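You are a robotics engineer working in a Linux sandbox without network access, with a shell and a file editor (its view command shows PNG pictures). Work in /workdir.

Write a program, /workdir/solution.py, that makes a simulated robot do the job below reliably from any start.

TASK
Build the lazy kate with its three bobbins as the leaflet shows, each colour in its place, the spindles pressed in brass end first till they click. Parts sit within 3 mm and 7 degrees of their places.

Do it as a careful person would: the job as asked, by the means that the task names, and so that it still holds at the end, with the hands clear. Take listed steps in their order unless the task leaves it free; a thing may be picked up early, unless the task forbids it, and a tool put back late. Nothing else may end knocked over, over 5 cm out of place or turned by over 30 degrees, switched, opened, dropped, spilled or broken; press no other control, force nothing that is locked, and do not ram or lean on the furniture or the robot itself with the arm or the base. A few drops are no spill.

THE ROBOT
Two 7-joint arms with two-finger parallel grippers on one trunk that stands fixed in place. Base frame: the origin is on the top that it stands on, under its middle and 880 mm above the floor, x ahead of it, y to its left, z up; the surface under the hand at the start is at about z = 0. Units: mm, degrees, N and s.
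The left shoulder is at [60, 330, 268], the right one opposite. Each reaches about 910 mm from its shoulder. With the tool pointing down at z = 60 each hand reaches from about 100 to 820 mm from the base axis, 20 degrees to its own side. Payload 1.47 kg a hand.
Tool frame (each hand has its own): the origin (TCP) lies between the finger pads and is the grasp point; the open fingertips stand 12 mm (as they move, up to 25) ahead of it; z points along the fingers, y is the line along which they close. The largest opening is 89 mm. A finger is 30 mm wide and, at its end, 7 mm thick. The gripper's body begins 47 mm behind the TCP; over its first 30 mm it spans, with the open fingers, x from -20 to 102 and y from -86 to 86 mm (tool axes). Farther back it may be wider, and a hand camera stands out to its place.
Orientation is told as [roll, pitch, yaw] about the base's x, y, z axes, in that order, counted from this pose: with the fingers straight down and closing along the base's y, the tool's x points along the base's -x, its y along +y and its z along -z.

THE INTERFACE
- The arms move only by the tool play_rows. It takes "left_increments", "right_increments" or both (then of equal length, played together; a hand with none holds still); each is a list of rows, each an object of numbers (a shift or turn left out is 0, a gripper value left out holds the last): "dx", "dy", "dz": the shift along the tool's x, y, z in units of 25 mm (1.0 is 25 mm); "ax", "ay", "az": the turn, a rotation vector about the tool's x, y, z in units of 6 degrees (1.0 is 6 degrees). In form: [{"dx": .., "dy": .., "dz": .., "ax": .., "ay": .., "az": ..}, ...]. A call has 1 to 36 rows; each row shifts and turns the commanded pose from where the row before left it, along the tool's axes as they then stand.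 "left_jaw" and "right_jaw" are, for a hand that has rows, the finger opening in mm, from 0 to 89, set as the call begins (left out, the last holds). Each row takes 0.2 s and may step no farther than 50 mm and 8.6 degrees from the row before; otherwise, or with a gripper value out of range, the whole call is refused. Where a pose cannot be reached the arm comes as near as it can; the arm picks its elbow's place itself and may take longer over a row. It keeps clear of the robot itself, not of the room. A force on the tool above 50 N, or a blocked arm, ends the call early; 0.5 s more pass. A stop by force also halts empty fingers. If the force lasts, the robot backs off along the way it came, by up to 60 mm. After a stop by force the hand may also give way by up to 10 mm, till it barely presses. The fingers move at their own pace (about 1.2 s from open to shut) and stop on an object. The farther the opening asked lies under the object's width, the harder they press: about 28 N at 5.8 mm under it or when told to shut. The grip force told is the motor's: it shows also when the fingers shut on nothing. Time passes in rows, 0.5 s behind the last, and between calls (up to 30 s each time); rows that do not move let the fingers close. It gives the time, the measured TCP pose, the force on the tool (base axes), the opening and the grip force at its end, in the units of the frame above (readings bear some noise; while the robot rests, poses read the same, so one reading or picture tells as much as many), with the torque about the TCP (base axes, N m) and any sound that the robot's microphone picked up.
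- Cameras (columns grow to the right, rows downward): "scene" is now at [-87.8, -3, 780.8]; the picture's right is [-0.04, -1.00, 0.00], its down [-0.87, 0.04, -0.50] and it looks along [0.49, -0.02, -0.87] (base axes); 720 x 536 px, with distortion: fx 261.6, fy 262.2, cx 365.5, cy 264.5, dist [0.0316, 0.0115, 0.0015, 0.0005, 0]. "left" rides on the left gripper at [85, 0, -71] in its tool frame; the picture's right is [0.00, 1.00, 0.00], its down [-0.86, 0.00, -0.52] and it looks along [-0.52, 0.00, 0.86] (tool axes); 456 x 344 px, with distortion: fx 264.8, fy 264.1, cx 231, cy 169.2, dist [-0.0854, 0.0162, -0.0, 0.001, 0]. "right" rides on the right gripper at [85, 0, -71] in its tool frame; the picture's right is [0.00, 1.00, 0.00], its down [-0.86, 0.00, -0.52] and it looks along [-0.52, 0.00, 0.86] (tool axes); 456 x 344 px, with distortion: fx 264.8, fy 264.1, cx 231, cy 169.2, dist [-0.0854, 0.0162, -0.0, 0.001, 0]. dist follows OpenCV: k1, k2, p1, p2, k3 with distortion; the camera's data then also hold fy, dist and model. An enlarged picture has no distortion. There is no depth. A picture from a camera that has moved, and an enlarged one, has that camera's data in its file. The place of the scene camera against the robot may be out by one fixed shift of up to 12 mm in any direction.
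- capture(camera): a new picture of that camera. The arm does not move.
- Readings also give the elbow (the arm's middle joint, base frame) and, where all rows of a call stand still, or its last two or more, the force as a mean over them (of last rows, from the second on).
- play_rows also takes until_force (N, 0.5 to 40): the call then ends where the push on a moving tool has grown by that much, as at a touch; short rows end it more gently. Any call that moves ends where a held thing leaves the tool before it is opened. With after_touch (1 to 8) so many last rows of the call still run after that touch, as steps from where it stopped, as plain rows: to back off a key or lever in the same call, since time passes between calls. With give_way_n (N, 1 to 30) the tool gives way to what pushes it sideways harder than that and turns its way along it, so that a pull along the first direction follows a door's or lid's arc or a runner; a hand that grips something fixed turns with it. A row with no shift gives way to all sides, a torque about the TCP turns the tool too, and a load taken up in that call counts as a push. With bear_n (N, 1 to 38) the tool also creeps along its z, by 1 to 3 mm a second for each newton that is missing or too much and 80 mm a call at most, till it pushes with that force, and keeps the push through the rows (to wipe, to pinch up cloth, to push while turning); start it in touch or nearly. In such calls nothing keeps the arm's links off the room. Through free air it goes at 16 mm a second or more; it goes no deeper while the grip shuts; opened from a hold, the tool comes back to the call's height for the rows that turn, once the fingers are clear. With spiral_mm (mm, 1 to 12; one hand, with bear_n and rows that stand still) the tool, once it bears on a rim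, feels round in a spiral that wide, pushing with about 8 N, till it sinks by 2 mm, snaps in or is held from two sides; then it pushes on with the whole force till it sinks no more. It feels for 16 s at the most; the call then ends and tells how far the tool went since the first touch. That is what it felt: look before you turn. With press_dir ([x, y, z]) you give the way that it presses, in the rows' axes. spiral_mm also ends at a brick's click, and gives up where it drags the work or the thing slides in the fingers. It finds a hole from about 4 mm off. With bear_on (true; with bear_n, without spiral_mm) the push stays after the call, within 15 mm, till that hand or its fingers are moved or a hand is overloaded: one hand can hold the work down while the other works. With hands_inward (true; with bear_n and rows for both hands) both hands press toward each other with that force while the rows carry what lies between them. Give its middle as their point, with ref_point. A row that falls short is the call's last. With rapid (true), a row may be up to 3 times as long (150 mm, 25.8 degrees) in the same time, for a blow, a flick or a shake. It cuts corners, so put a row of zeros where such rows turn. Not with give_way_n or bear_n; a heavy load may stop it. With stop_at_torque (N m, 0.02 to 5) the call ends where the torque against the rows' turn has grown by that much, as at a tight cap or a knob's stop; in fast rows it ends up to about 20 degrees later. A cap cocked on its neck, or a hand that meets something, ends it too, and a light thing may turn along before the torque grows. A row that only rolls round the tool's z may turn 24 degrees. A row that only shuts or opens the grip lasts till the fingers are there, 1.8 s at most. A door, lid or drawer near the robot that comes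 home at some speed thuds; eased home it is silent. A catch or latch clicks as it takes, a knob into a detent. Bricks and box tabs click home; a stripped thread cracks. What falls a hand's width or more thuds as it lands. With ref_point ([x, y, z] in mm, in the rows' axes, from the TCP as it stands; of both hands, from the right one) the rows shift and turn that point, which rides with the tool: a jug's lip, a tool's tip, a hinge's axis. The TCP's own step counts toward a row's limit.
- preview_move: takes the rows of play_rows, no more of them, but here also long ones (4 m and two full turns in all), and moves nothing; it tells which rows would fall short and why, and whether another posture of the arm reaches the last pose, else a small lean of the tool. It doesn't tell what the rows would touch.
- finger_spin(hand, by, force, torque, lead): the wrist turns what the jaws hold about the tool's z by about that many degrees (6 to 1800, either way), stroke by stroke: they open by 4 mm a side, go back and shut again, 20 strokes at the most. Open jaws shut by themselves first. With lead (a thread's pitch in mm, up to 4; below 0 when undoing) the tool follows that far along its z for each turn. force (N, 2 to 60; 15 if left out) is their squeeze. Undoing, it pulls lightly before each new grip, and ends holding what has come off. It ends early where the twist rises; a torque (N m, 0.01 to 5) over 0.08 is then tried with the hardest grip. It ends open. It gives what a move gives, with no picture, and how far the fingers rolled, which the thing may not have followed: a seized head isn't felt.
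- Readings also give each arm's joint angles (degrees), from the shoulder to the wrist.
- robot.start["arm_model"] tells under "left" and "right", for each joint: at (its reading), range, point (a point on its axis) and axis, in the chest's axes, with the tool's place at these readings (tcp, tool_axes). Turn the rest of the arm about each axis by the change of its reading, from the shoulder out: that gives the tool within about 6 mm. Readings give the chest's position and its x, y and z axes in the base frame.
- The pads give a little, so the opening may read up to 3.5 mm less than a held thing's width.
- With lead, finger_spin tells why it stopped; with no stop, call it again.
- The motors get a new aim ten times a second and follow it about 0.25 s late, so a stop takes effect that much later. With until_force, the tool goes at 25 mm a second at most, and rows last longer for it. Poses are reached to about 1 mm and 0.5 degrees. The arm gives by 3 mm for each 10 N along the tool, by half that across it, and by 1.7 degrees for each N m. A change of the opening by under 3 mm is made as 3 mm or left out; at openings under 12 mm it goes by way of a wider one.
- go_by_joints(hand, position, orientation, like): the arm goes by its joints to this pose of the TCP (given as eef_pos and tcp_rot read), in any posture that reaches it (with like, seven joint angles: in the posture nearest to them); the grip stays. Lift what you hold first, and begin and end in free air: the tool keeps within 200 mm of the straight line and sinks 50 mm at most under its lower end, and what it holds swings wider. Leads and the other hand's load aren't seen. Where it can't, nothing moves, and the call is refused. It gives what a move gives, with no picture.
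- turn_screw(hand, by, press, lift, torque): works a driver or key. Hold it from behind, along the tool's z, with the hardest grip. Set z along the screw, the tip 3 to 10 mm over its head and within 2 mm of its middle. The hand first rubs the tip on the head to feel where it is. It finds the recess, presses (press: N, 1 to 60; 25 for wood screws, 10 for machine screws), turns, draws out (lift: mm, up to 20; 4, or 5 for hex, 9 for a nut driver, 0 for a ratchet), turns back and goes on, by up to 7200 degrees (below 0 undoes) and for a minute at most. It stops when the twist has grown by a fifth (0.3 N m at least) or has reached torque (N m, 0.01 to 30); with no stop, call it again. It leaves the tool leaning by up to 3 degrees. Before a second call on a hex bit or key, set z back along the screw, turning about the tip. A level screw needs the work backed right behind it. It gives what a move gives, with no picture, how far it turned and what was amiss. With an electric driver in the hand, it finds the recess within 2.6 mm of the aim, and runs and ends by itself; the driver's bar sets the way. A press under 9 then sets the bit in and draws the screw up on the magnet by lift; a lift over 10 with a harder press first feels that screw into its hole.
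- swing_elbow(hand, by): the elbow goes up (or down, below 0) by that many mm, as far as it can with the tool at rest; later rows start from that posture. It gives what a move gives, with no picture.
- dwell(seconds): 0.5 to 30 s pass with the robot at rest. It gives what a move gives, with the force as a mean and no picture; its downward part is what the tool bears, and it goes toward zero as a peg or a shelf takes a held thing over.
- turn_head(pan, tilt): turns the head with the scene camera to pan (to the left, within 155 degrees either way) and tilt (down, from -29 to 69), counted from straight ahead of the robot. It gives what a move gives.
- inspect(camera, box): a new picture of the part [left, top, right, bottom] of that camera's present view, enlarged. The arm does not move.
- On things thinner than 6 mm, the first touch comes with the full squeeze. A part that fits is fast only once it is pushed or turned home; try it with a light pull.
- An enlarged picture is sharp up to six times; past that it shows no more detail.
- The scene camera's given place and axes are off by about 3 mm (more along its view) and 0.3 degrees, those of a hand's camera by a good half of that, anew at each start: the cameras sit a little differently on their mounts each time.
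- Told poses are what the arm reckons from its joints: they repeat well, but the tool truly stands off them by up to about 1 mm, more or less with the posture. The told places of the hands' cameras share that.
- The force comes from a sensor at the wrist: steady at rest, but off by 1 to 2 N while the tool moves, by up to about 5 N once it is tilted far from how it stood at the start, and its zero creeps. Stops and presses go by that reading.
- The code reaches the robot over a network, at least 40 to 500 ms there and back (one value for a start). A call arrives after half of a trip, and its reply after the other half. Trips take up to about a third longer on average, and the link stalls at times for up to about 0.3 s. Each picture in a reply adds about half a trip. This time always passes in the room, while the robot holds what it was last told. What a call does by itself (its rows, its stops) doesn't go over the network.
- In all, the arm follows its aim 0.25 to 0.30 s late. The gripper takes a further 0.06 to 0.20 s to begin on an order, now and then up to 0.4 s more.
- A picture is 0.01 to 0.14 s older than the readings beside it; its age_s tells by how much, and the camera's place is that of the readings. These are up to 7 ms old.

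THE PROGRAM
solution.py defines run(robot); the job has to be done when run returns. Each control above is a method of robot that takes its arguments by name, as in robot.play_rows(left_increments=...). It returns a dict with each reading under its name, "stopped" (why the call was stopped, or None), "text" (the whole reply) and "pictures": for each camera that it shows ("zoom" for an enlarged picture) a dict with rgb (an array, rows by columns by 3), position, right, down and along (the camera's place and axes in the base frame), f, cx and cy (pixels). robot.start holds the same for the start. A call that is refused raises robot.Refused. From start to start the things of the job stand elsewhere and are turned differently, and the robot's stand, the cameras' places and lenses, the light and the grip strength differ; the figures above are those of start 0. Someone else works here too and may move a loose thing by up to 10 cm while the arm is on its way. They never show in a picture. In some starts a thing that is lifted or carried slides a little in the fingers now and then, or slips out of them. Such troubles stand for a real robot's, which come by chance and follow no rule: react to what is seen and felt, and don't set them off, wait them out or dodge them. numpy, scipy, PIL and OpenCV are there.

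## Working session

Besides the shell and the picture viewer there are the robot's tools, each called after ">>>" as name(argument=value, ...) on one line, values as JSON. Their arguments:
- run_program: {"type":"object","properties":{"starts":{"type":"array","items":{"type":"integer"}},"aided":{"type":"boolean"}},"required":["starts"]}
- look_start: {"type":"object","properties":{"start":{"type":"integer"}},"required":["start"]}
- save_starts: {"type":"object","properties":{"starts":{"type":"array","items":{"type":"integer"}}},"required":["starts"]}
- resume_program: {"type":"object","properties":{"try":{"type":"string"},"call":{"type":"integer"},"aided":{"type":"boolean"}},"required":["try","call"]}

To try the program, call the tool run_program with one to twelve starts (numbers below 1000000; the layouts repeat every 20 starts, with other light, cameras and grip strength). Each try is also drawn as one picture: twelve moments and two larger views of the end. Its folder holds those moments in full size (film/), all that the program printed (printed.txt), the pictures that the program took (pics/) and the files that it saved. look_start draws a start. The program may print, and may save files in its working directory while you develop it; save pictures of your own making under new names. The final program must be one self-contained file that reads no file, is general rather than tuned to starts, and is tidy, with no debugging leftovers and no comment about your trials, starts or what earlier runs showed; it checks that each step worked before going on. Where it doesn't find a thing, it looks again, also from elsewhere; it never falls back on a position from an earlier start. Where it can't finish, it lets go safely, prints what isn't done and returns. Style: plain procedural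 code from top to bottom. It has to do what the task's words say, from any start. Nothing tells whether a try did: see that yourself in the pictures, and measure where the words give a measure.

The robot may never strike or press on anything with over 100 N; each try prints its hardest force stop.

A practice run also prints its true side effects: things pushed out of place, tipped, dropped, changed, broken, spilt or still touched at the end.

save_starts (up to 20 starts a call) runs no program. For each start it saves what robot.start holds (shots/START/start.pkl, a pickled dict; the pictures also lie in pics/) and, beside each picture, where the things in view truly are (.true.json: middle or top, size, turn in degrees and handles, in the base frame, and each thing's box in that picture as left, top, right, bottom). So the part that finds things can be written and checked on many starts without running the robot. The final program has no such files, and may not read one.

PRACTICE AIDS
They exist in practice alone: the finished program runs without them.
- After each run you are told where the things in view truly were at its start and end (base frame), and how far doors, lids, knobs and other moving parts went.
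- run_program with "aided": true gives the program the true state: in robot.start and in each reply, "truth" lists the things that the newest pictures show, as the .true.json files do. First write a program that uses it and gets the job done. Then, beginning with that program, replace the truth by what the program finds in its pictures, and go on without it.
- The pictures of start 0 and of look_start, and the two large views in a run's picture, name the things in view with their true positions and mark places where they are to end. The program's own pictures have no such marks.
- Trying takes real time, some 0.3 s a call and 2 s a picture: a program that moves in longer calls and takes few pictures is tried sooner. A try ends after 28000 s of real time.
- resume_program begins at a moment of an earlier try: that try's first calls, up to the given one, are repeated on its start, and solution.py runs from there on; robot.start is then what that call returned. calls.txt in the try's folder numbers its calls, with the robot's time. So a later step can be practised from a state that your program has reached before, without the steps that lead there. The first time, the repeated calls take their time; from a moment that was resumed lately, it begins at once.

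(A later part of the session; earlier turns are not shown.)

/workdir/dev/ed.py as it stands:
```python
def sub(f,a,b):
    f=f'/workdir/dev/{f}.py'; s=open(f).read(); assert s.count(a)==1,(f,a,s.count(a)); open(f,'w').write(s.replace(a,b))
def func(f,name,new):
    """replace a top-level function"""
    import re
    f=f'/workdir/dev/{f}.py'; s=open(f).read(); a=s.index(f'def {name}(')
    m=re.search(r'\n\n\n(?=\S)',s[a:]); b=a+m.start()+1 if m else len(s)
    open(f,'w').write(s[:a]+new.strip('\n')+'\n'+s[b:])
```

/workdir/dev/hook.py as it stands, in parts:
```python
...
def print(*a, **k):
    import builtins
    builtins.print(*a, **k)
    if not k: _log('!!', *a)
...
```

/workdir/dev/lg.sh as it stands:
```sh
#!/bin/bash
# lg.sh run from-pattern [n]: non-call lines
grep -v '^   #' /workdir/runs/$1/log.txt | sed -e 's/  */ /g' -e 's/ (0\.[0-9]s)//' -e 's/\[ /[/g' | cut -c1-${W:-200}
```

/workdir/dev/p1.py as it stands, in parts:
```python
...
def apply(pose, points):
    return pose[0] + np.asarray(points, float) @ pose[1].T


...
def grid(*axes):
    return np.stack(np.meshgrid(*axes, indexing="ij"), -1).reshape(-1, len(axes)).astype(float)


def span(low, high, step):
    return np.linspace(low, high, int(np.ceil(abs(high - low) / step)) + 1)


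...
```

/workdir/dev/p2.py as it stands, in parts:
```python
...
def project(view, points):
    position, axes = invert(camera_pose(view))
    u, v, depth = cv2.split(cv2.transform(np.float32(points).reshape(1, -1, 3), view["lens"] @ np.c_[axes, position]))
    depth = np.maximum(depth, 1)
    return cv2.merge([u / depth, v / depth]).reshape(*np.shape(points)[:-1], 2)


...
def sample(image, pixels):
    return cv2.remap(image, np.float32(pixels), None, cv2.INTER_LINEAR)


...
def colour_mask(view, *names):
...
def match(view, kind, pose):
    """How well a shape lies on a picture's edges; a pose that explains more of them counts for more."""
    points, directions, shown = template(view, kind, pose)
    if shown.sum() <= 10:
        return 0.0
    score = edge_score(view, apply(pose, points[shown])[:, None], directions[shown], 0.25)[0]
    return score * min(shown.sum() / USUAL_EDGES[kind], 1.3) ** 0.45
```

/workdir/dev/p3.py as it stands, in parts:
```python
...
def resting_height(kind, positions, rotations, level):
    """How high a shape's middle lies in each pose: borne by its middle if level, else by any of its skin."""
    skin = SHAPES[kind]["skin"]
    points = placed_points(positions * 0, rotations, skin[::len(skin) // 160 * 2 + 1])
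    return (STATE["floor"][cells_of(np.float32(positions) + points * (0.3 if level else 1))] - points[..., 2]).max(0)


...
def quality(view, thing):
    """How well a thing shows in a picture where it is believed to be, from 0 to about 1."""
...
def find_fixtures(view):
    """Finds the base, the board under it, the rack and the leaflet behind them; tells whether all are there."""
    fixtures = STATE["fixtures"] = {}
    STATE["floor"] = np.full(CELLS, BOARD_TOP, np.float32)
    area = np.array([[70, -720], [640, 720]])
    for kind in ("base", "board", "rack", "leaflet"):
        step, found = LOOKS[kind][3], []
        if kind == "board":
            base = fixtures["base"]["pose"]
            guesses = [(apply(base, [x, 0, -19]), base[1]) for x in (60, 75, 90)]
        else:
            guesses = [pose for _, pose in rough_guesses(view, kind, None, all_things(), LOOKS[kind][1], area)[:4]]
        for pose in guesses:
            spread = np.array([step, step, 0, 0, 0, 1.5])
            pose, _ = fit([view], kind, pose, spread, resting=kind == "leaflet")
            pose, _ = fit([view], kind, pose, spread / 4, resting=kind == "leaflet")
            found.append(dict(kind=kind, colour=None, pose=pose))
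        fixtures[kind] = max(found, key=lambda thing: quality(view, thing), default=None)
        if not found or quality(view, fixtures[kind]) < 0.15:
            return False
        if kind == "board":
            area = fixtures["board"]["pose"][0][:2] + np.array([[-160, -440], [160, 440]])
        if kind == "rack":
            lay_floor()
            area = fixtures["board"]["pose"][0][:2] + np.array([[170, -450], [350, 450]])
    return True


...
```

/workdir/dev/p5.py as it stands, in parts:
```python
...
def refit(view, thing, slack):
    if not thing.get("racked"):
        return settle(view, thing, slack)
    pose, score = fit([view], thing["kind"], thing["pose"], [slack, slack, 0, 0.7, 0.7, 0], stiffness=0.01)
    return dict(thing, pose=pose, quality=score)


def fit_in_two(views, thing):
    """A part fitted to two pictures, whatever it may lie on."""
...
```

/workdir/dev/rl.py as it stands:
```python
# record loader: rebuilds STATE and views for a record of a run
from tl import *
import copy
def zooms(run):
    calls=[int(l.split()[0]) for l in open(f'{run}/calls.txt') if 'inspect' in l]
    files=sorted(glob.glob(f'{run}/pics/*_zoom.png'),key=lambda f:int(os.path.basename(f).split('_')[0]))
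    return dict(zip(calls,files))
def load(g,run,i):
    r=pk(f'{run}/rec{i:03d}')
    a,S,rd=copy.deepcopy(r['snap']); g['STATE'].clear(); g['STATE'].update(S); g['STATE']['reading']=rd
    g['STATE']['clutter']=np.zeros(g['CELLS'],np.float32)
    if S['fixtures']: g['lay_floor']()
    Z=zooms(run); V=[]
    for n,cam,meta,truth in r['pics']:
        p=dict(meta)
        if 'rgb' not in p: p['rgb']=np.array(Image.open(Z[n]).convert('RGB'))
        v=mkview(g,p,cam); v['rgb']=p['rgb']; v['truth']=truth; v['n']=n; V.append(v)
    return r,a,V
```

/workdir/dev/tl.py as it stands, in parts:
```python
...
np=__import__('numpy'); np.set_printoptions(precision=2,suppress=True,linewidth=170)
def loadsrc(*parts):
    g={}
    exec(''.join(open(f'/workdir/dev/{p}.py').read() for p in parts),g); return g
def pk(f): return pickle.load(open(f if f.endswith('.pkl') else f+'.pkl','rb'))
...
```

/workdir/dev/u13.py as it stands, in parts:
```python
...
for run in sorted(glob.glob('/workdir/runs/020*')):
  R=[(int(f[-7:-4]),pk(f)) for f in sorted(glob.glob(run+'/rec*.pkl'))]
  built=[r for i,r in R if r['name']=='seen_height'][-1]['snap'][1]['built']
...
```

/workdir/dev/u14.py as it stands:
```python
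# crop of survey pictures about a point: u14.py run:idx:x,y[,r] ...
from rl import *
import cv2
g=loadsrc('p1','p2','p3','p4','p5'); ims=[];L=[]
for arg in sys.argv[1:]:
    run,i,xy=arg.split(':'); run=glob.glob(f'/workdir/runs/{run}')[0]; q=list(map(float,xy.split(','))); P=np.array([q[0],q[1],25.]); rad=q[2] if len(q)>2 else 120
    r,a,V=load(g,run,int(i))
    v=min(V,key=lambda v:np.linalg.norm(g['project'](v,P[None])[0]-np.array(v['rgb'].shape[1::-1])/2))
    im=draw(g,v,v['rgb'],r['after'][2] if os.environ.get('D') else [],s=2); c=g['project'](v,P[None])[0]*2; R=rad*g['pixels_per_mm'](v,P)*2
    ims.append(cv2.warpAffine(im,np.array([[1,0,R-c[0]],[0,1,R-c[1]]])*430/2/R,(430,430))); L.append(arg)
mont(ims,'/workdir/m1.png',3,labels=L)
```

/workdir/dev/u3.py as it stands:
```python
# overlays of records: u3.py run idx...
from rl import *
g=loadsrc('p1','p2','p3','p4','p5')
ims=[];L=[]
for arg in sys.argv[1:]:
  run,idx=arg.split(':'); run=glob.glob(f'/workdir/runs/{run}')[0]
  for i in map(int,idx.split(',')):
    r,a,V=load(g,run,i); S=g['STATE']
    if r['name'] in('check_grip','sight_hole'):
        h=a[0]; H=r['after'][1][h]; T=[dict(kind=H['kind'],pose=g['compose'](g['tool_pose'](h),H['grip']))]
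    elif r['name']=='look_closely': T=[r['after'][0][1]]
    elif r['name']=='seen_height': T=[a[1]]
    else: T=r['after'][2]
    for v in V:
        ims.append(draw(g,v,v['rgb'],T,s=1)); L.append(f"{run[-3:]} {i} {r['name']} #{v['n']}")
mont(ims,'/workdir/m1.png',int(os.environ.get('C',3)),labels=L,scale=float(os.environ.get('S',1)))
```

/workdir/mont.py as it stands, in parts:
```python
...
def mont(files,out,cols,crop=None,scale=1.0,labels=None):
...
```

```bash
cd /workdir/dev && python3 - <<'E'
from ed import *
sub('p3','quality(view, fixtures[kind]) < 0.15','quality(view, fixtures[kind]) < 0.27')
E
echo 171; cut -c1-230 ../runs/022_start171/log.txt | sed -n '28,62p' | sed -e 's/  */ /g'; echo 178;  W=150 ./lg.sh 022_start178 | tail -n +3 | grep -v -E 'check_grip|sight_hole' 
```

```text
171
 #36 t=74.7 r n=6 p=[ 434.9 -195.8 212.5] r=[-0.2, -0.1, -64.9] F=[0.4, -0.3, -0.5] w=8.1 
first_in_reach[3] #36 (0.0s): right [265.1 49.4 135.8] lean,yaw [-0.8 -0.4 0. ] -65 cost 3.1 open None rise 0.0
 #38 t=78.0 r n=10 p=[285.7 18.8 212.6] r=[-0.4, -0.6, -64.9] F=[0.3, -0.1, -0.1] w=8.1 
 #39 t=79.4 r n=3 p=[265. 49.1 200.7] r=[0.0, -0.9, -64.9] F=[0.3, -0.2, 0.3] w=21.5 
DROP spindle [274.7 35.6 213.8]
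 #40 t=81.3 r n=4 p=[265.5 48.9 200.6] r=[-0.1, -1.0, -64.9] F=[0.3, -0.3, 0.5] w=0.0 
!! the spindle slipped out of the fingers
 #41 t=83.3 r n=1 p=[265.5 48.9 201.2] r=[-0.1, -1.0, -64.9] F=[0.6, -0.3, 0.2] w=69.9 
 #42 t=84.4 r n=2 p=[265.4 49.2 231. ] r=[-0.1, -1.0, -64.9] F=[0.2, -0.1, 0.1] w=69.9 
 #43 t=85.4 r n=1 p=[264.3 50.3 235.2] r=[0.0, -1.0, -64.9] F=[0.7, -0.7, 0.0] w=69.9 
seen_height[3] #43 (0.1s): None spindle [264.9 49.9 100. ] tilt 0.0 q=0.00
!! the spindle isn't in its place
 #45 t=87.4 r n=4 p=[265.2 50. 295.3] r=[0.0, -1.0, -64.9] F=[0.5, -0.1, 0.0] w=69.9 
 #46 t=90.3 go_by_joints 
survey[4] #46 (7.6s): missing [] odd core orange [516.7 102.3 10.9] tilt 90.0 q=0.64 | err [-3.3 -1.7 0.9] true tilt 90; spindle [ 172.3 -335.2 16. ] tilt 90.0 q=0.33
 #50 preview right hand would fall short: row 3, 4, 5 (row 3: the arm would meet the robot's body; short by 50.0 mm and 18.0 degrees; no clear posture reaches the last pose from here)
 #51 preview left hand would fall short: row 9, 10, 11 (row 9: the arm would meet the other arm; short by 27.0 mm and 15.0 degrees; no clear posture reaches the last pose from here)
 #52 preview right hand would fall short: row 9, 10, 11 (row 9: the arm would meet the robot's body; short by 24.0 mm and 36.0 degrees; no clear posture reaches the last pose from here)
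 #53 preview left hand would fall short: row 3, 4, 5 (row 3: the arm would meet the other arm; short by 40.0 mm and 6.0 degrees; no clear posture reaches the last pose from here)
first_in_reach[5] #49 (0.1s): raised
!! the hand finds no room or doesn't reach
survey[5] #53 (0.9s): missing [] odd core orange [516.7 102.3 10.9] tilt 90.0 q=0.64 | err [-3.3 -1.7 0.9] true tilt 90; spindle [ 172.3 -335.2 16. ] tilt 90.0 q=0.33
 #57 preview right hand would fall short: row 3, 4, 5 (row 3: the arm would meet the robot's body; short by 50.0 mm and 18.0 degrees; no clear posture reaches the last pose from here)
 #58 preview left hand would fall short: row 9, 10, 11 (row 9: the arm would meet the other arm; short by 27.0 mm and 15.0 degrees; no clear posture reaches the last pose from here)
 #59 preview right hand would fall short: row 9, 10, 11 (row 9: the arm would meet the robot's body; short by 24.0 mm and 36.0 degrees; no clear posture reaches the last pose from here)
 #60 preview left hand would fall short: row 3, 4, 5 (row 3: the arm would meet the other arm; short by 40.0 mm and 6.0 degrees; no clear posture reaches the last pose from here)
first_in_reach[6] #56 (0.1s): raised
!! the hand finds no room or doesn't reach
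survey[6] #60 (0.9s): missing [] odd core orange [516.7 102.3 10.9] tilt 90.0 q=0.64 | err [-3.3 -1.7 0.9] true tilt 90; spindle [ 172.3 -335.2 16. ] tilt 90.0 q=0.33
 #64 preview right hand would fall short: row 3, 4, 5 (row 3: the arm would meet the robot's body; short by 50.0 mm and 18.0 degrees; no clear posture reaches the last pose from here)
 #65 preview left hand would fall short: row 9, 10, 11 (row 9: the arm would meet the other arm; short by 27.0 mm and 15.0 degrees; no clear posture reaches the last pose from here)
 #66 preview right hand would fall short: row 9, 10, 11 (row 9: the arm would meet the robot's body; short by 24.0 mm and 36.0 degrees; no clear posture reaches the last pose from here)
 #67 preview left hand would fall short: row 3, 4, 5 (row 3: the arm would meet the other arm; short by 40.0 mm and 6.0 degrees; no clear posture reaches the last pose from here)
first_in_reach[7] #63 (0.1s): raised
!! the hand finds no room or doesn't reach
178
=== JOB spindle None [265.5 150.1 100. ] t=43.3 wall=89
first_in_reach[2] #27: right [433.1 -92.5 130. ] lean,yaw [-0.1 0.1 0. ] -60 cost -10.7 open 24 rise None
look_closely[2] #29: spindle [435.2 -94. 94. ] tilt 0.5 q=0.44
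first_in_reach[3] #30: right [435.3 -94.3 130. ] lean,yaw [-0. -0. 0.] -65 cost -20.6 open 24 rise None
first_in_reach[3] #35: right [265.3 150.6 136.4] lean,yaw [-0.3 -0.1 0. ] -65 cost 9.2 open None rise 0.0
DROP spindle [399.7 -42.9 214.4]
!! the spindle slipped out of the fingers
seen_height[3] #42: None spindle [265.5 150.1 100. ] tilt 0.0 q=0.00
!! the spindle isn't in its place
survey[4] #45 (5.5s): missing [] odd spindle [352.5 10.4 16. ] tilt 90.0 q=0.39
first_in_reach[5] #48: left [360.3 -1.2 37.9] lean,yaw [0. -0. 0.] 124 cost 12.4 open 24 rise None
look_closely[5] #50 (1.4s): spindle [354.7 8.7 17.2] tilt 90.7 q=0.44
first_in_reach[6] #53: left [362.6 -2.9 39. ] lean,yaw [0. -0. 0.] 124 cost 6.0 open 24 rise None
look_closely[6] #55: spindle [354.7 8.7 17.2] tilt 90.7 q=0.44
first_in_reach[7] #56: left [362.6 -2.9 39. ] lean,yaw [0. -0. 0.] 124 cost 1.0 open 24 rise None
hand_over[8] #61: right
first_in_reach[8] #69: right [266.1 149.1 134.7] lean,yaw [-0.2 -0.1 0. ] -60 cost 9.6 open None rise 0.0
press_in[10] #78: True
seen_height[10] #85: -0.20230640817098333 spindle [265.5 150.1 100. ] tilt 0.0 q=0.00
=== JOB spindle None [265.7 65.1 100. ] t=162.1 wall=287
first_in_reach[11] #86: right [433.7 -137.1 130. ] lean,yaw [-0.1 0.1 0. ] -60 cost -15.9 open 24 rise None
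look_closely[11] #88: spindle [435.2 -139.2 94. ] tilt 0.5 q=0.44
first_in_reach[12] #89: right [435.3 -139.5 130. ] lean,yaw [0.1 -0.1 0. ] -57 cost -20.7 open 24 rise None
first_in_reach[12] #94: right [265.6 65.3 136.4] lean,yaw [-0.4 -0.3 0. ] -57 cost 4.0 open None rise 0.0
DROP spindle [306.2 16.2 214.4]
!! the spindle slipped out of the fingers
seen_height[12] #101: None spindle [265.7 65.1 100. ] tilt 0.0 q=0.00
!! the spindle isn't in its place
survey[13] #104 (3.6s): missing [] odd spindle [291.1 52.7 42. ] tilt 90.0 q=0.48
first_in_reach[14] #107: left [302.9 45.1 63.9] lean,yaw [0. -0. 0.] 147 cost 13.4 open 24 rise None
look_closely[14] #109 (2.3s): raised
!! the spindle isn't where it was
survey[15] #115: missing [] odd spindle [291.1 52.7 42. ] tilt 90.0 q=0.48
first_in_reach[16] #118: right [302.9 45.1 63.9] lean,yaw [0. -0. 0.] -213 cost 19.1 open 24 rise None
look_closely[16] #120 (2.3s): raised
!! the spindle isn't where it was
survey[17] #126 (7.9s): missing [('spindle', None)] odd 
first_in_reach[18] #129: right [433.8 -181.8 130. ] lean,yaw [-0. 0.1 0. ] -60 cost -10.7 open 24 rise None
look_closely[18] #131: spindle [435.1 -184.3 94. ] tilt 0.5 q=0.44
first_in_reach[19] #132: right [435.2 -184.6 130. ] lean,yaw [0. -0.1 0. ] -59 cost -20.8 open 24 rise None
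first_in_reach[19] #137: right [265.8 64.9 135.9] lean,yaw [-0.4 -0.2 0. ] -59 cost 3.9 open None rise 0.0
press_in[32] #197: False
press_in[34] #215: False
!! the spindle doesn't go in
put_down[34] #226: None
survey[34] #231 (9.3s): missing [('spindle', None)] odd spindle [285.4 44.5 42. ] tilt 90.0 q=0.46
first_in_reach[35] #234: left [297.2 36.8 63.9] lean,yaw [0. -0. 0.] 147 cost 13.4 open 24 rise None
look_closely[35] #236 (3.3s): raised
!! the spindle isn't where it was
survey[36] #242 (9.0s): missing [('spindle', None)] odd spindle [285.4 44.5 42. ] tilt 90.0 q=0.46
first_in_reach[37] #245: right [297.2 36.8 63.9] lean,yaw [0. -0. 0.] -213 cost 18.6 open 24 rise None
look_closely[37] #247 (2.2s): spindle [287.2 43.1 41.9] tilt 89.4 q=0.38
first_in_reach[38] #251: right [299. 35.5 63.9] lean,yaw [0. 0. -0.] -213 cost 10.6 open 23 rise None
look_closely[38] #253: spindle [287.2 43.1 41.9] tilt 89.4 q=0.38
first_in_reach[39] #254: right [299. 35.5 63.9] lean,yaw [0. 0. -0.] -213 cost 5.5 open 23 rise None
hand_over[40] #260: left
first_in_reach[40] #268: left [265.5 64.8 135.4] lean,yaw [-0.1 0.1 0. ] 60 cost 0.6 open None rise 0.0
press_in[42] #277: True
seen_height[42] #284: 0.08937683965336873 spindle [265.7 65.1 100. ] tilt 0.0 q=0.00
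=== JOB spindle None [265.8 -19.9 100. ] t=472.0 wall=955
search_with_hands[43] #285 (6.4s): None
first_in_reach[43] #298: left [535.2 350.8 25.9] lean,yaw [-0. -0. 0.] 53 cost 29.4 open 24 rise None
look_closely[43] #300 (6.5s): raised
!! the spindle isn't where it was
survey[44] #306 (8.4s): missing [('spindle', None)] odd 
search_with_hands[45] #309 (23.5s): None
!! no spindle is to be found
survey[45] #359 (8.7s): missing [('spindle', None)] odd 
search_with_hands[46] #362 (22.8s): None
!! no spindle is to be found
survey[46] #412 (8.7s): missing [('spindle', None)] odd 
search_with_hands[47] #415: raised
dev limit
END 762.7 wall=1365
```

```bash
cd /workdir/dev && W=150 ./lg.sh 022_start179 | tail -n +3 | grep -v -E 'check_grip|sight_hole' | head -50
```

```text
=== JOB spindle None [265.8 50.7 100. ] t=46.0 wall=93
first_in_reach[2] #29: right [433.4 -194.8 130. ] lean,yaw [0.1 -0.1 0. ] -61 cost -10.6 open 24 rise None
look_closely[2] #31: spindle [435.2 -194.2 94. ] tilt 0.7 q=0.48
first_in_reach[3] #32: right [435.2 -194.6 130. ] lean,yaw [0.2 -0.3 0. ] -58 cost -20.6 open 24 rise None
first_in_reach[3] #37: right [265.7 50.9 135.6] lean,yaw [-0.5 -0.3 0. ] -58 cost 3.1 open None rise 0.0
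DROP spindle [425.7 -180.7 213.6]
!! the spindle slipped out of the fingers
seen_height[3] #44: None spindle [265.8 50.7 100. ] tilt 0.0 q=0.00
!! the spindle isn't in its place
survey[4] #47 (4.9s): missing [] odd pulley purple [400.8 410.4 18.1] tilt 22.7 q=0.45 | err [2.8 -0.6 0.1] true tilt 23; core purple [405. 478.2 10.9
first_in_reach[5] #50: right [386.4 -93.9 37.9] lean,yaw [0. -0. 0.] -240 cost 97.0 open 24 rise None
look_closely[5] #52 (2.3s): spindle [391.2 -110. 24.8] tilt 96.6 q=0.45
first_in_reach[6] #56: right [395.7 -119.1 47.5] lean,yaw [-9. -4.4 0. ] -244 cost 10.0 open 23 rise None
look_closely[6] #58: spindle [391.2 -110. 24.8] tilt 96.6 q=0.45
first_in_reach[7] #59: right [395.7 -119.1 47.5] lean,yaw [-9. -4.4 0. ] -244 cost 5.0 open 23 rise None
hand_over[8] #64: left
first_in_reach[8] #72: left [265.5 50.1 136.5] lean,yaw [0.1 -0. 0. ] 60 cost 0.6 open None rise 0.0
press_in[11] #88: True
seen_height[11] #95: -0.9211415770995899 spindle [265.8 50.7 100. ] tilt 0.0 q=0.00
=== JOB spindle None [265.7 -34.3 100. ] t=168.8 wall=300
first_in_reach[12] #96: right [432.8 -239.1 130. ] lean,yaw [0. -0.1 0. ] -61 cost -10.7 open 24 rise None
look_closely[12] #100: spindle [435.1 -239. 94. ] tilt 0.7 q=0.46
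first_in_reach[13] #101: right [435.1 -239.4 130. ] lean,yaw [0.2 -0.3 0. ] -58 cost -20.6 open 24 rise None
first_in_reach[13] #106: right [265.5 -34. 136.2] lean,yaw [-0.5 -0.3 0. ] -58 cost 0.1 open None rise 0.0
DROP spindle [411.4 -210.8 214.2]
!! the spindle slipped out of the fingers
seen_height[13] #113: None spindle [265.7 -34.3 100. ] tilt 0.0 q=0.00
!! the spindle isn't in its place
survey[14] #116: missing [] odd pulley purple [400.8 410.4 18.1] tilt 22.7 q=0.45 | err [2.8 -0.6 0.1] true tilt 23; core purple [405. 478.2 10.9] til
first_in_reach[15] #119: right [434.7 -231.3 130. ] lean,yaw [0. -0.1 0. ] -61 cost -10.7 open 24 rise None
look_closely[15] #121: raised
!! the spindle isn't where it was
survey[16] #124: missing [] odd pulley purple [400.8 410.4 18.1] tilt 22.7 q=0.45 | err [2.8 -0.6 0.1] true tilt 23; core purple [405. 478.2 10.9] til
first_in_reach[17] #127: right [434.7 -231.3 130. ] lean,yaw [-0. 0. 0.] -91 cost -9.4 open 24 rise None
look_closely[17] #129: spindle [431.5 -232.3 94. ] tilt 0.2 q=0.26
first_in_reach[18] #130: right [431.4 -232.3 130. ] lean,yaw [0. -0.2 0. ] -89 cost -20.2 open 24 rise None
!! the fingers didn't get the spindle
survey[18] #138 (8.3s): missing [('spindle', None)] odd pulley purple [400.8 410.4 18.1] tilt 22.7 q=0.45 | err [2.8 -0.6 0.1] true tilt 23; core purp
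first_in_reach[19] #141: right [432.5 -283.9 130. ] lean,yaw [0. -0.1 0. ] -61 cost -10.7 open 24 rise None
look_closely[19] #143: spindle [435. -284. 94.] tilt 0.6 q=0.41
first_in_reach[20] #144: right [435. -284.4 130. ] lean,yaw [0.1 -0.3 0. ] -63 cost -20.6 open 24 rise None
first_in_reach[20] #149: right [265.6 -34.1 136.1] lean,yaw [-0.6 -0.3 0. ] -63 cost 0.1 open None rise 0.0
press_in[22] #157: True
seen_height[22] #164: -0.2557503696731658 spindle [265.7 -34.3 100. ] tilt 0.0 q=0.00
=== JOB spindle None [265.5 -119.3 100. ] t=272.7 wall=512
search_with_hands[23] #165 (3.3s): None
first_in_reach[23] #170: left [201.3 72.8 63.9] lean,yaw [0. -0. 0.] -18 cost 139.6 open 24 rise None
look_closely[23] #172 (5.0s): raised
!! the spindle isn't where it was
survey[24] #176 (7.3s): missing [('spindle', None)] odd pulley purple [400.8 410.4 18.1] tilt 22.7 q=0.45 | err [2.8 -0.6 0.1] true tilt 23; core purp
```

```bash
cd /workdir/dev && S=0.8 C=4 python3 u3.py '022*178:14,16' '022*179:15,17' && cp ../m1.png ../m2.png && D=1 python3 u14.py '022*171:4:172,-335,130' '022*178:13:291,52,110' '022*178:44:291,52,130' '022*179:14:420,-230,110' '022*179:18:400,-230,130' '022*179:24:400,-230,130'
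```

```text
(no output)
```

View /workdir/m2.png

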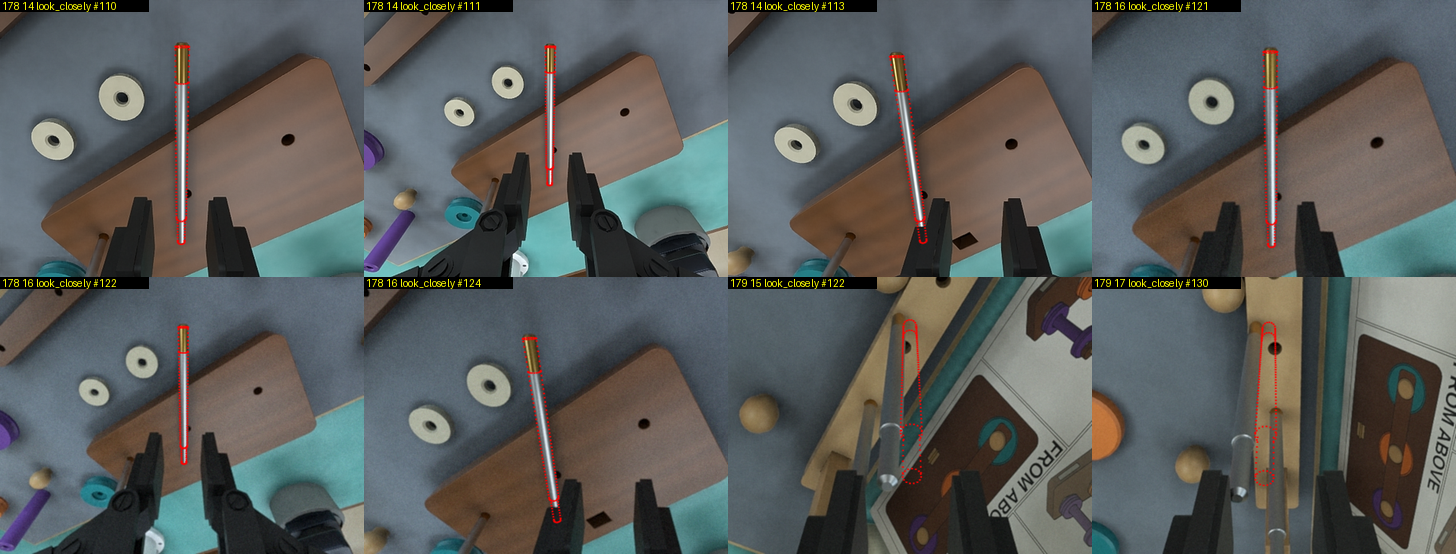

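View /workdir/m1.png

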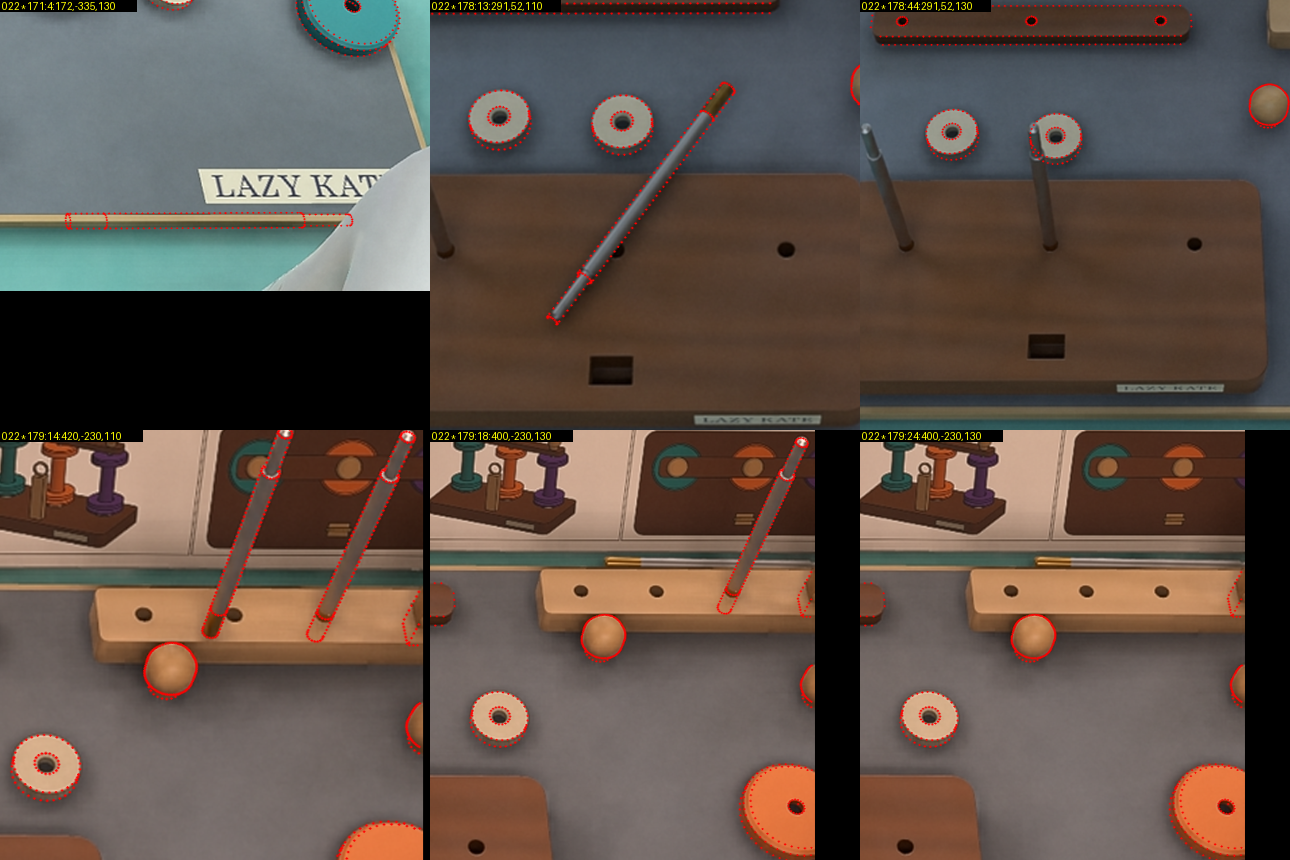

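```bash
cd /workdir/dev; grep -l "slipped" ../runs/0[01]*/printed.txt ../runs/020*/printed.txt; python3 - <<'E'
from rl import *
import cv2
g=loadsrc('p1','p2','p3','p4','p5'); globals().update(g)
run=glob.glob('/workdir/runs/022*178')[0]; ims=[]
for i in (14,16,35):
    r,a,V=load(g,run,i); t=a[1]
    b=refit(V[0],t,4); print(b['pose'][0],b['quality'],match(V[0],'spindle',b['pose']))
    f=fit_in_two([V[0],V[-1]],b); print(f['pose'][0],f['pose'][1][:,2],f['quality'],[(match(v,'spindle',f['pose']),quality(v,f)) for v in (V[0],V[-1])], resting_height('spindle',f['pose'][0][None],f['pose'][1],False))
    ims.append(np.uint8(V[0]['rgb']*(0.4+0.6*colour_mask(V[0],'brass','wood','orange'))[...,None]))
mont(ims,'/workdir/m2.png',3)
E
python3 u14.py '022*171:4:260,60,200'
```

```text
[293.39  52.85  42.  ] 0.40253686904907227 0.40253686904907227
[294.18  53.38  33.93] [-0.81  0.57 -0.13] 0.0 [(np.float64(0.3444547090853481), np.float64(0.3444547090853481)), (np.float64(0.4755702177222961), np.float64(0.4755702177222961))] [49.81]
[291.75  50.9   42.  ] 0.3462243378162384 0.3462243378162384
[293.97  52.96  35.84] [-0.81  0.57 -0.12] 0.0 [(np.float64(0.3014602759229834), np.float64(0.3014602759229834)), (np.float64(0.4728142491101552), np.float64(0.4728142491101552))] [49.98]
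[288.1  44.3  42. ] 0.37356290221214294 0.37356290221214294
[288.58  44.4   35.61] [-0.81  0.57 -0.14] 0.0 [(np.float64(0.32735835541808567), np.float64(0.32735835541808567)), (np.float64(0.4689016163836395), np.float64(0.4689016163836395))] [50.61]
```

View /workdir/m1.png

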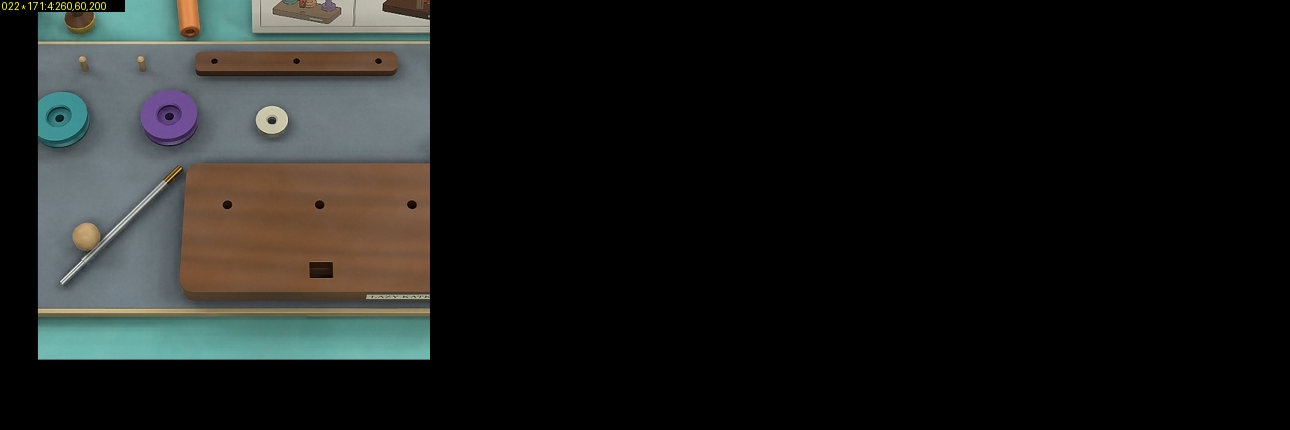

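```bash
cd /workdir/dev && grep -B7 -A3 'knob slipped' ../runs/022_start179/log.txt ../runs/022_start176/log.txt -h | cut -c1-210 | sed -e 's/  */ /g'; grep -h -B8 "didn't get the knob" ../runs/022_start176/log.txt | cut -c1-170 | sed -e 's/  */ /g' | head -10; grep -l "left the tool" ../runs/*/log.txt ../runs/*/printed.txt 2>/dev/null
```

```text
 #207 t=384.4 r n=6 p=[ 398.2 -206. 120. ] r=[0.3, 0.1, 179.9] F=[-0.7, 0.0, -0.3] w=23.6 
!! a knob was in the way and is laid aside
 #208 t=388.3 r n=15 p=[ 361.9 -218.9 125.7] r=[0.0, -0.1, -68.1] F=[-0.7, -0.3, -0.2] w=23.6 
 #209 t=389.6 r n=3 p=[ 355. -221.5 124.6] r=[0.1, -0.1, -44.0] F=[-0.6, -0.2, -0.4] w=37.5 
DROP knob [ 359. -219.4 125.5]
 #210 t=391.6 r n=4 p=[ 354.9 -221.5 124.5] r=[0.0, -0.1, -44.1] F=[-0.5, -0.1, -0.5] w=15.5 
put_down[28] #207 (0.2s): raised
!! the knob slipped out of the fingers
 #211 t=394.4 r n=10 p=[ 354.7 -220.7 295.5] r=[0.1, -0.1, -44.1] F=[-0.3, 0.0, -0.3] w=15.5 
 #212 t=396.4 go_by_joints 
survey[28] #210 (1.2s): missing [] odd pulley purple [400.8 410.4 18.1] tilt 22.7 q=0.45 | err [ 2.8 -0.6 0.1] true tilt 23; core purple [405. 478.2 10.9] tilt 90.0 q=0.45 | err [ 3. -1.8 0.9] true tilt 9
--
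 #64 t=124.8 r n=6 p=[ 421.4 -200.8 126.3] r=[-0.1, -0.2, -99.9] F=[-0.1, -0.1, -0.1] w=23.5 
!! a knob was in the way and is laid aside
 #65 t=127.1 r n=7 p=[ 325.6 -307.2 131.3] r=[-0.1, -0.2, -51.7] F=[-0.2, 0.0, -0.4] w=23.5 
 #66 t=128.3 r n=3 p=[ 280.7 -357.8 131.7] r=[-0.3, 0.0, -27.9] F=[-0.1, 0.0, -0.2] w=37.5 
DROP knob [ 309. -327.4 132.1]
 #67 t=130.2 r n=4 p=[ 280.8 -357.8 132.5] r=[-0.3, 0.0, -27.9] F=[-0.1, -0.1, -0.2] w=15.5 
put_down[7] #64 (0.2s): raised
!! the knob slipped out of the fingers
 #68 t=132.8 r n=10 p=[ 281. -357.8 295.2] r=[-0.3, 0.0, -27.9] F=[0.0, 0.0, -0.1] w=15.5 
 #69 t=134.2 go_by_joints 
survey[7] #67 (1.9s): missing [] odd pulley purple [376.9 360.5 17.8] tilt 22.2 q=0.43 | err [-4.1 -3.5 0.8] true tilt 21; spindle [ 455.8 -165.2 16. ] tilt 90.0 q=0.36; spindle [ 514.1 -279.9 10.7] til
 #30 t=80.5 r n=10 p=[ 422.3 -205.5 126.2] r=[-0.3, 0.0, -70.1] F=[-0.1, 0.1, -0.1] w=39.5 
look_closely[2] #30 (0.4s): knob [ 422.1 -207.6 25.5] tilt 0.0 q=0.76 | err [ 0.1 -0.6 -0.5] true tilt 0
first_in_reach[3] #31 (0.0s): right [ 422.1 -207.6 45.1] lean,yaw [ 0. -0. 0.] -70 cost -6.4 open 40 rise None
 #33 t=82.2 r n=1 p=[ 422.3 -207.1 126.3] r=[-0.1, 0.0, -70.0] F=[-0.1, 0.1, 0.1] w=39.5 
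 #34 t=84.8 r n=17 g p=[ 422.3 -207.1 90. ] r=[-0.1, -0.1, -69.9] F=[0.1, 0.1, 0.8] w=39.5 stopped in row 10 (right hand): the force on the tool changed by as mu
 #35 t=85.7 r n=1 p=[ 422.1 -207.4 91. ] r=[-0.2, 0.0, -70.0] F=[-0.1, -0.1, -0.1] w=39.5 
 #36 t=86.5 r n=1 p=[ 422. -207.4 90.8] r=[-0.1, 0.0, -70.0] F=[-0.1, -0.1, 0.0] w=39.5 
 #37 t=87.8 r n=3 p=[ 421.5 -207.7 127. ] r=[0.1, 0.0, -70.0] F=[-0.2, -0.2, -0.3] w=39.5 
!! the fingers didn't get the knob
--
../runs/014_start44/log.txt
../runs/021_start165/log.txt
```

```bash
cd /workdir/dev && grep -h -B4 -A1 "left the tool" ../runs/021_start165/log.txt ../runs/014_start44/log.txt | cut -c1-260 | sed -e 's/  */ /g'; grep -c . ../runs/021_start165/log.txt; grep -n "JOB\|DROP\|slipped" ../runs/021_start165/log.txt | cut -c1-100
```

```text
 #86 t=179.0 r n=17 g p=[ 434.5 -239.1 130.9] r=[0.0, 0.0, -63.0] F=[0.0, -0.3, -0.1] w=23.6 
 #87 t=180.6 r n=1 p=[ 434.5 -239.1 131. ] r=[0.1, 0.0, -63.0] F=[0.0, -0.2, 0.0] w=8.1 
 #88 t=182.6 r n=6 p=[ 434.4 -238.8 212.9] r=[0.1, 0.0, -63.0] F=[-0.1, -0.2, -0.8] w=8.1 
first_in_reach[11] #88 (0.0s): right [264.6 -34.1 137. ] lean,yaw [-0.6 -0.3 0. ] -63 cost 0.1 open None rise 0.0
 #90 t=186.3 r n=14 p=[263.9 -34.1 177.4] r=[-0.1, -0.7, -63.2] F=[0.0, 0.1, -0.3] w=0.0 stopped in row 14 (right hand): the held thing left the tool; the comm
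!! the spindle slipped out of the fingers
--
#30 t=45.9 right p=[434.2, -195.4, 200.7] r=[0.2, 0.0, -90.0] F=[-0.1, 0.1, 0.0] M=[-0.02, -0.01, 0.0] w=25.7 g=0.1 st= err [-0.8 -0.4 0.7] []
#31 t=49.5 right p=[435.0, -194.7, 128.8] r=[0.1, -0.1, -90.0] F=[0.0, 0.5, 0.2] M=[-0.07, 0.0, 0.0] w=25.7 g=0.1 st= err [ 0. 0.3 -0.2] []
#32 t=51.1 right p=[434.9, -194.7, 128.9] r=[0.2, 0.0, -90.0] F=[0.0, 0.5, 0.2] M=[-0.06, 0.01, 0.0] w=8.1 g=21.8 st= []
#33 t=53.5 right p=[435.8, -194.9, 305.1] r=[-0.1, 0.1, -90.0] F=[0.2, 0.3, -0.4] M=[-0.04, 0.03, 0.0] w=8.1 g=21.6 st= err [0.8 0.1 0.1] []
#34 t=56.2 right p=[286.1, 18.8, 305.3] r=[0.0, -0.1, -90.0] F=[0.0, 0.3, 0.2] M=[-0.05, 0.0, 0.0] w=0.0 g=18.1 st= (right hand): the held thing left the tool err [ 21.1 -31.6 0.3] ['heard: thud']
#35 t=58.4 right p=[265.5, 50.5, 156.9] r=[-0.1, 0.0, -89.9] F=[0.0, 0.3, 0.4] M=[-0.04, 0.0, -0.01] w=0.0 g=18.2 st= err [0. 0.1 0.9] []
235
21:=== JOB spindle None [264.5  50.8 100. ] t=46.8 wall=106
33:DROP spindle [ 425.  -180.3  213.8]
35:!! the spindle slipped out of the fingers
78:=== JOB spindle None [264.6 -34.2 100. ] t=163.9 wall=328
91:!! the spindle slipped out of the fingers
```

```bash
cd /workdir/dev && grep -B3 "^put_down" ../runs/022_start178/log.txt | cut -c1-120; python3 u14.py '022*178:44:330,-230,170' '022*178:44:480,330,170'; python3 - <<'E'
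from rl import *
g=loadsrc('p1','p2','p3','p4','p5'); globals().update(g)
for pat in ('021*16[12345]','022*17[189]'):
 for run in sorted(glob.glob('/workdir/runs/'+pat)):
  seen=[]
  for f in sorted(glob.glob(run+'/rec*.pkl')):
    i=int(f[-7:-4]); r=pk(f)
    if r['name'] not in('survey','look_closely'): continue
    T=[t for t in r['after'][2] if t['kind']=='spindle' and not t.get('racked') and not any(np.linalg.norm(t['pose'][0]-s)<.5 for s in seen)]
    if not T: continue
    r,a,V=load(g,run,i)
    for t in T:
        seen.append(t['pose'][0]); v=max(V,key=lambda v:match(v,'spindle',t['pose']))
        def c(z0,z1): return sample(v['colour'],project(v,apply(t['pose'],grid([0],[0],span(z0,z1,2))))[None])[0].mean(0)
        print(run[-3:],i,r['name'][:4],t['pose'][0].round(),f"m{match(v,'spindle',t['pose']):.2f} q{quality(v,t):.2f}",(c(-75,-61)-c(-52,70)).round(2))
E
```

```text
   #228 t=359.9 r n=19 g p=[ 250.2 -275.9  125.6] r=[0.0, 1.1, -20.0] F=[-0.4, 0.3, -0.1] w=8.1 
   #229 t=361.3 r n=1 p=[ 250.2 -275.9  125.7] r=[0.0, 1.1, -20.0] F=[-0.5, 0.6, 0.6] w=19.5 
   #230 t=364.7 r n=13 p=[ 250.7 -275.8  293.7] r=[0.0, 1.1, -20.0] F=[-0.7, -0.3, 0.6] w=19.5 
put_down[34] #226 (0.2s): None
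161 13 look [455. 716.   4.] m0.31 q0.31 [ 0.51 -0.25 -0.13]
161 15 look [449. 693.   4.] m0.02 q0.02 [ 0.16 -0.09  0.72]
161 17 look [455. 708.   4.] m0.31 q0.31 [ 0.43 -0.2  -0.17]
161 18 look [456. 717.   4.] m0.32 q0.32 [ 0.51 -0.26 -0.14]
161 19 surv [372. -88.  45.] m0.39 q0.39 [ 0.19 -0.62 -0.37]
161 20 look [371. -76.  16.] m0.40 q0.40 [ 0.26 -0.82 -0.77]
161 21 look [432. 193.  36.] m0.49 q0.42 [ 0.11 -0.18 -0.2 ]
161 23 surv [372. -88.  44.] m0.37 q0.37 [ 0.18 -0.62 -0.36]
161 24 look [434. 182.  36.] m0.45 q0.30 [ 0.06 -0.05 -0.2 ]
161 26 surv [372. -87.  44.] m0.39 q0.39 [ 0.19 -0.63 -0.37]
161 28 look [431. 218.  40.] m0.54 q0.32 [ 0.12 -0.15 -0.09]
162 9 surv [ 403. -247.   32.] m0.34 q0.34 [ 0.1  -0.32 -0.81]
162 10 look [ 401. -243.   16.] m0.42 q0.42 [ 0.23 -0.62 -0.58]
162 12 surv [ 356. -190.   16.] m0.45 q0.45 [ 0.15 -0.3  -0.27]
162 13 look [ 359. -192.   16.] m0.39 q0.39 [ 0.12 -0.43  0.01]
163 13 surv [245.  43.  49.] m0.39 q0.39 [ 0.2  -0.4  -0.08]
163 14 look [546. 429.  22.] m0.67 q0.13 [ 0.03 -0.02  0.03]
163 15 look [491. 102.  22.] m0.45 q-0.24 [ 0.02 -0.02 -0.11]
163 16 look [259.  81.  16.] m0.32 q0.32 [ 0.25 -0.69  1.94]
163 17 look [258.  79.  16.] m0.49 q0.49 [ 0.27 -0.61 -0.14]
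164 8 surv [230.  33.  42.] m0.52 q0.52 [ 0.26 -0.7  -0.67]
164 21 surv [247.  45.  42.] m0.47 q0.47 [ 0.14 -0.39 -0.3 ]
165 4 surv [ 355. -129.   16.] m0.33 q0.33 [ 0.07 -0.28 -0.12]
165 5 look [ 358. -132.   16.] m0.49 q0.49 [ 0.26 -0.68 -0.5 ]
165 12 surv [227.  35.  42.] m0.47 q0.47 [ 0.24 -0.66 -0.6 ]
165 29 surv [ 368. -498.    4.] m0.35 q0.35 [ 0.27 -0.49 -0.24]
165 30 look [ 364. -497.    4.] m0.53 q0.53 [ 0.16 -0.54 -0.38]
165 31 surv [377. 581.  32.] m0.40 q0.08 [ 0.01 -0.   -0.01]
165 32 look [455. 700.   4.] m0.32 q0.32 [ 0.39 -0.2  -0.02]
165 35 look [ 364. -496.    4.] m0.54 q0.54 [ 0.12 -0.53 -0.33]
165 38 look [455. 707.   4.] m0.31 q0.31 [ 0.41 -0.22 -0.06]
171 4 surv [ 172. -335.   16.] m0.45 q0.33 [-0.01 -0.    0.02]
178 4 surv [353.  10.  16.] m0.39 q0.39 [ 0.25 -0.68 -0.51]
178 5 look [355.   9.  17.] m0.48 q0.48 [ 0.23 -0.66 -0.56]
178 13 surv [291.  53.  42.] m0.48 q0.48 [ 0.25 -0.68 -0.63]
178 34 surv [285.  44.  42.] m0.46 q0.46 [ 0.25 -0.7  -0.68]
178 37 look [287.  43.  42.] m0.40 q0.40 [ 0.21 -0.69 -0.53]
178 43 look [551. 372.   4.] m-0.02 q-0.00 [ 0.54 -0.22 -0.71]
179 4 surv [ 397. -113.   16.] m0.35 q0.35 [ 0.26 -0.67 -0.67]
179 5 look [ 391. -110.   25.] m0.46 q0.46 [ 0.17 -0.47 -0.24]
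179 23 look [234.  62.  42.] m0.04 q0.01 [-0.23  0.2   0.  ]
179 25 look [234.  62.  42.] m0.06 q0.01 [-0.22  0.17 -0.06]
179 27 look [ 473. -160.    4.] m0.00 q0.00 [0. 0. 0.]
```

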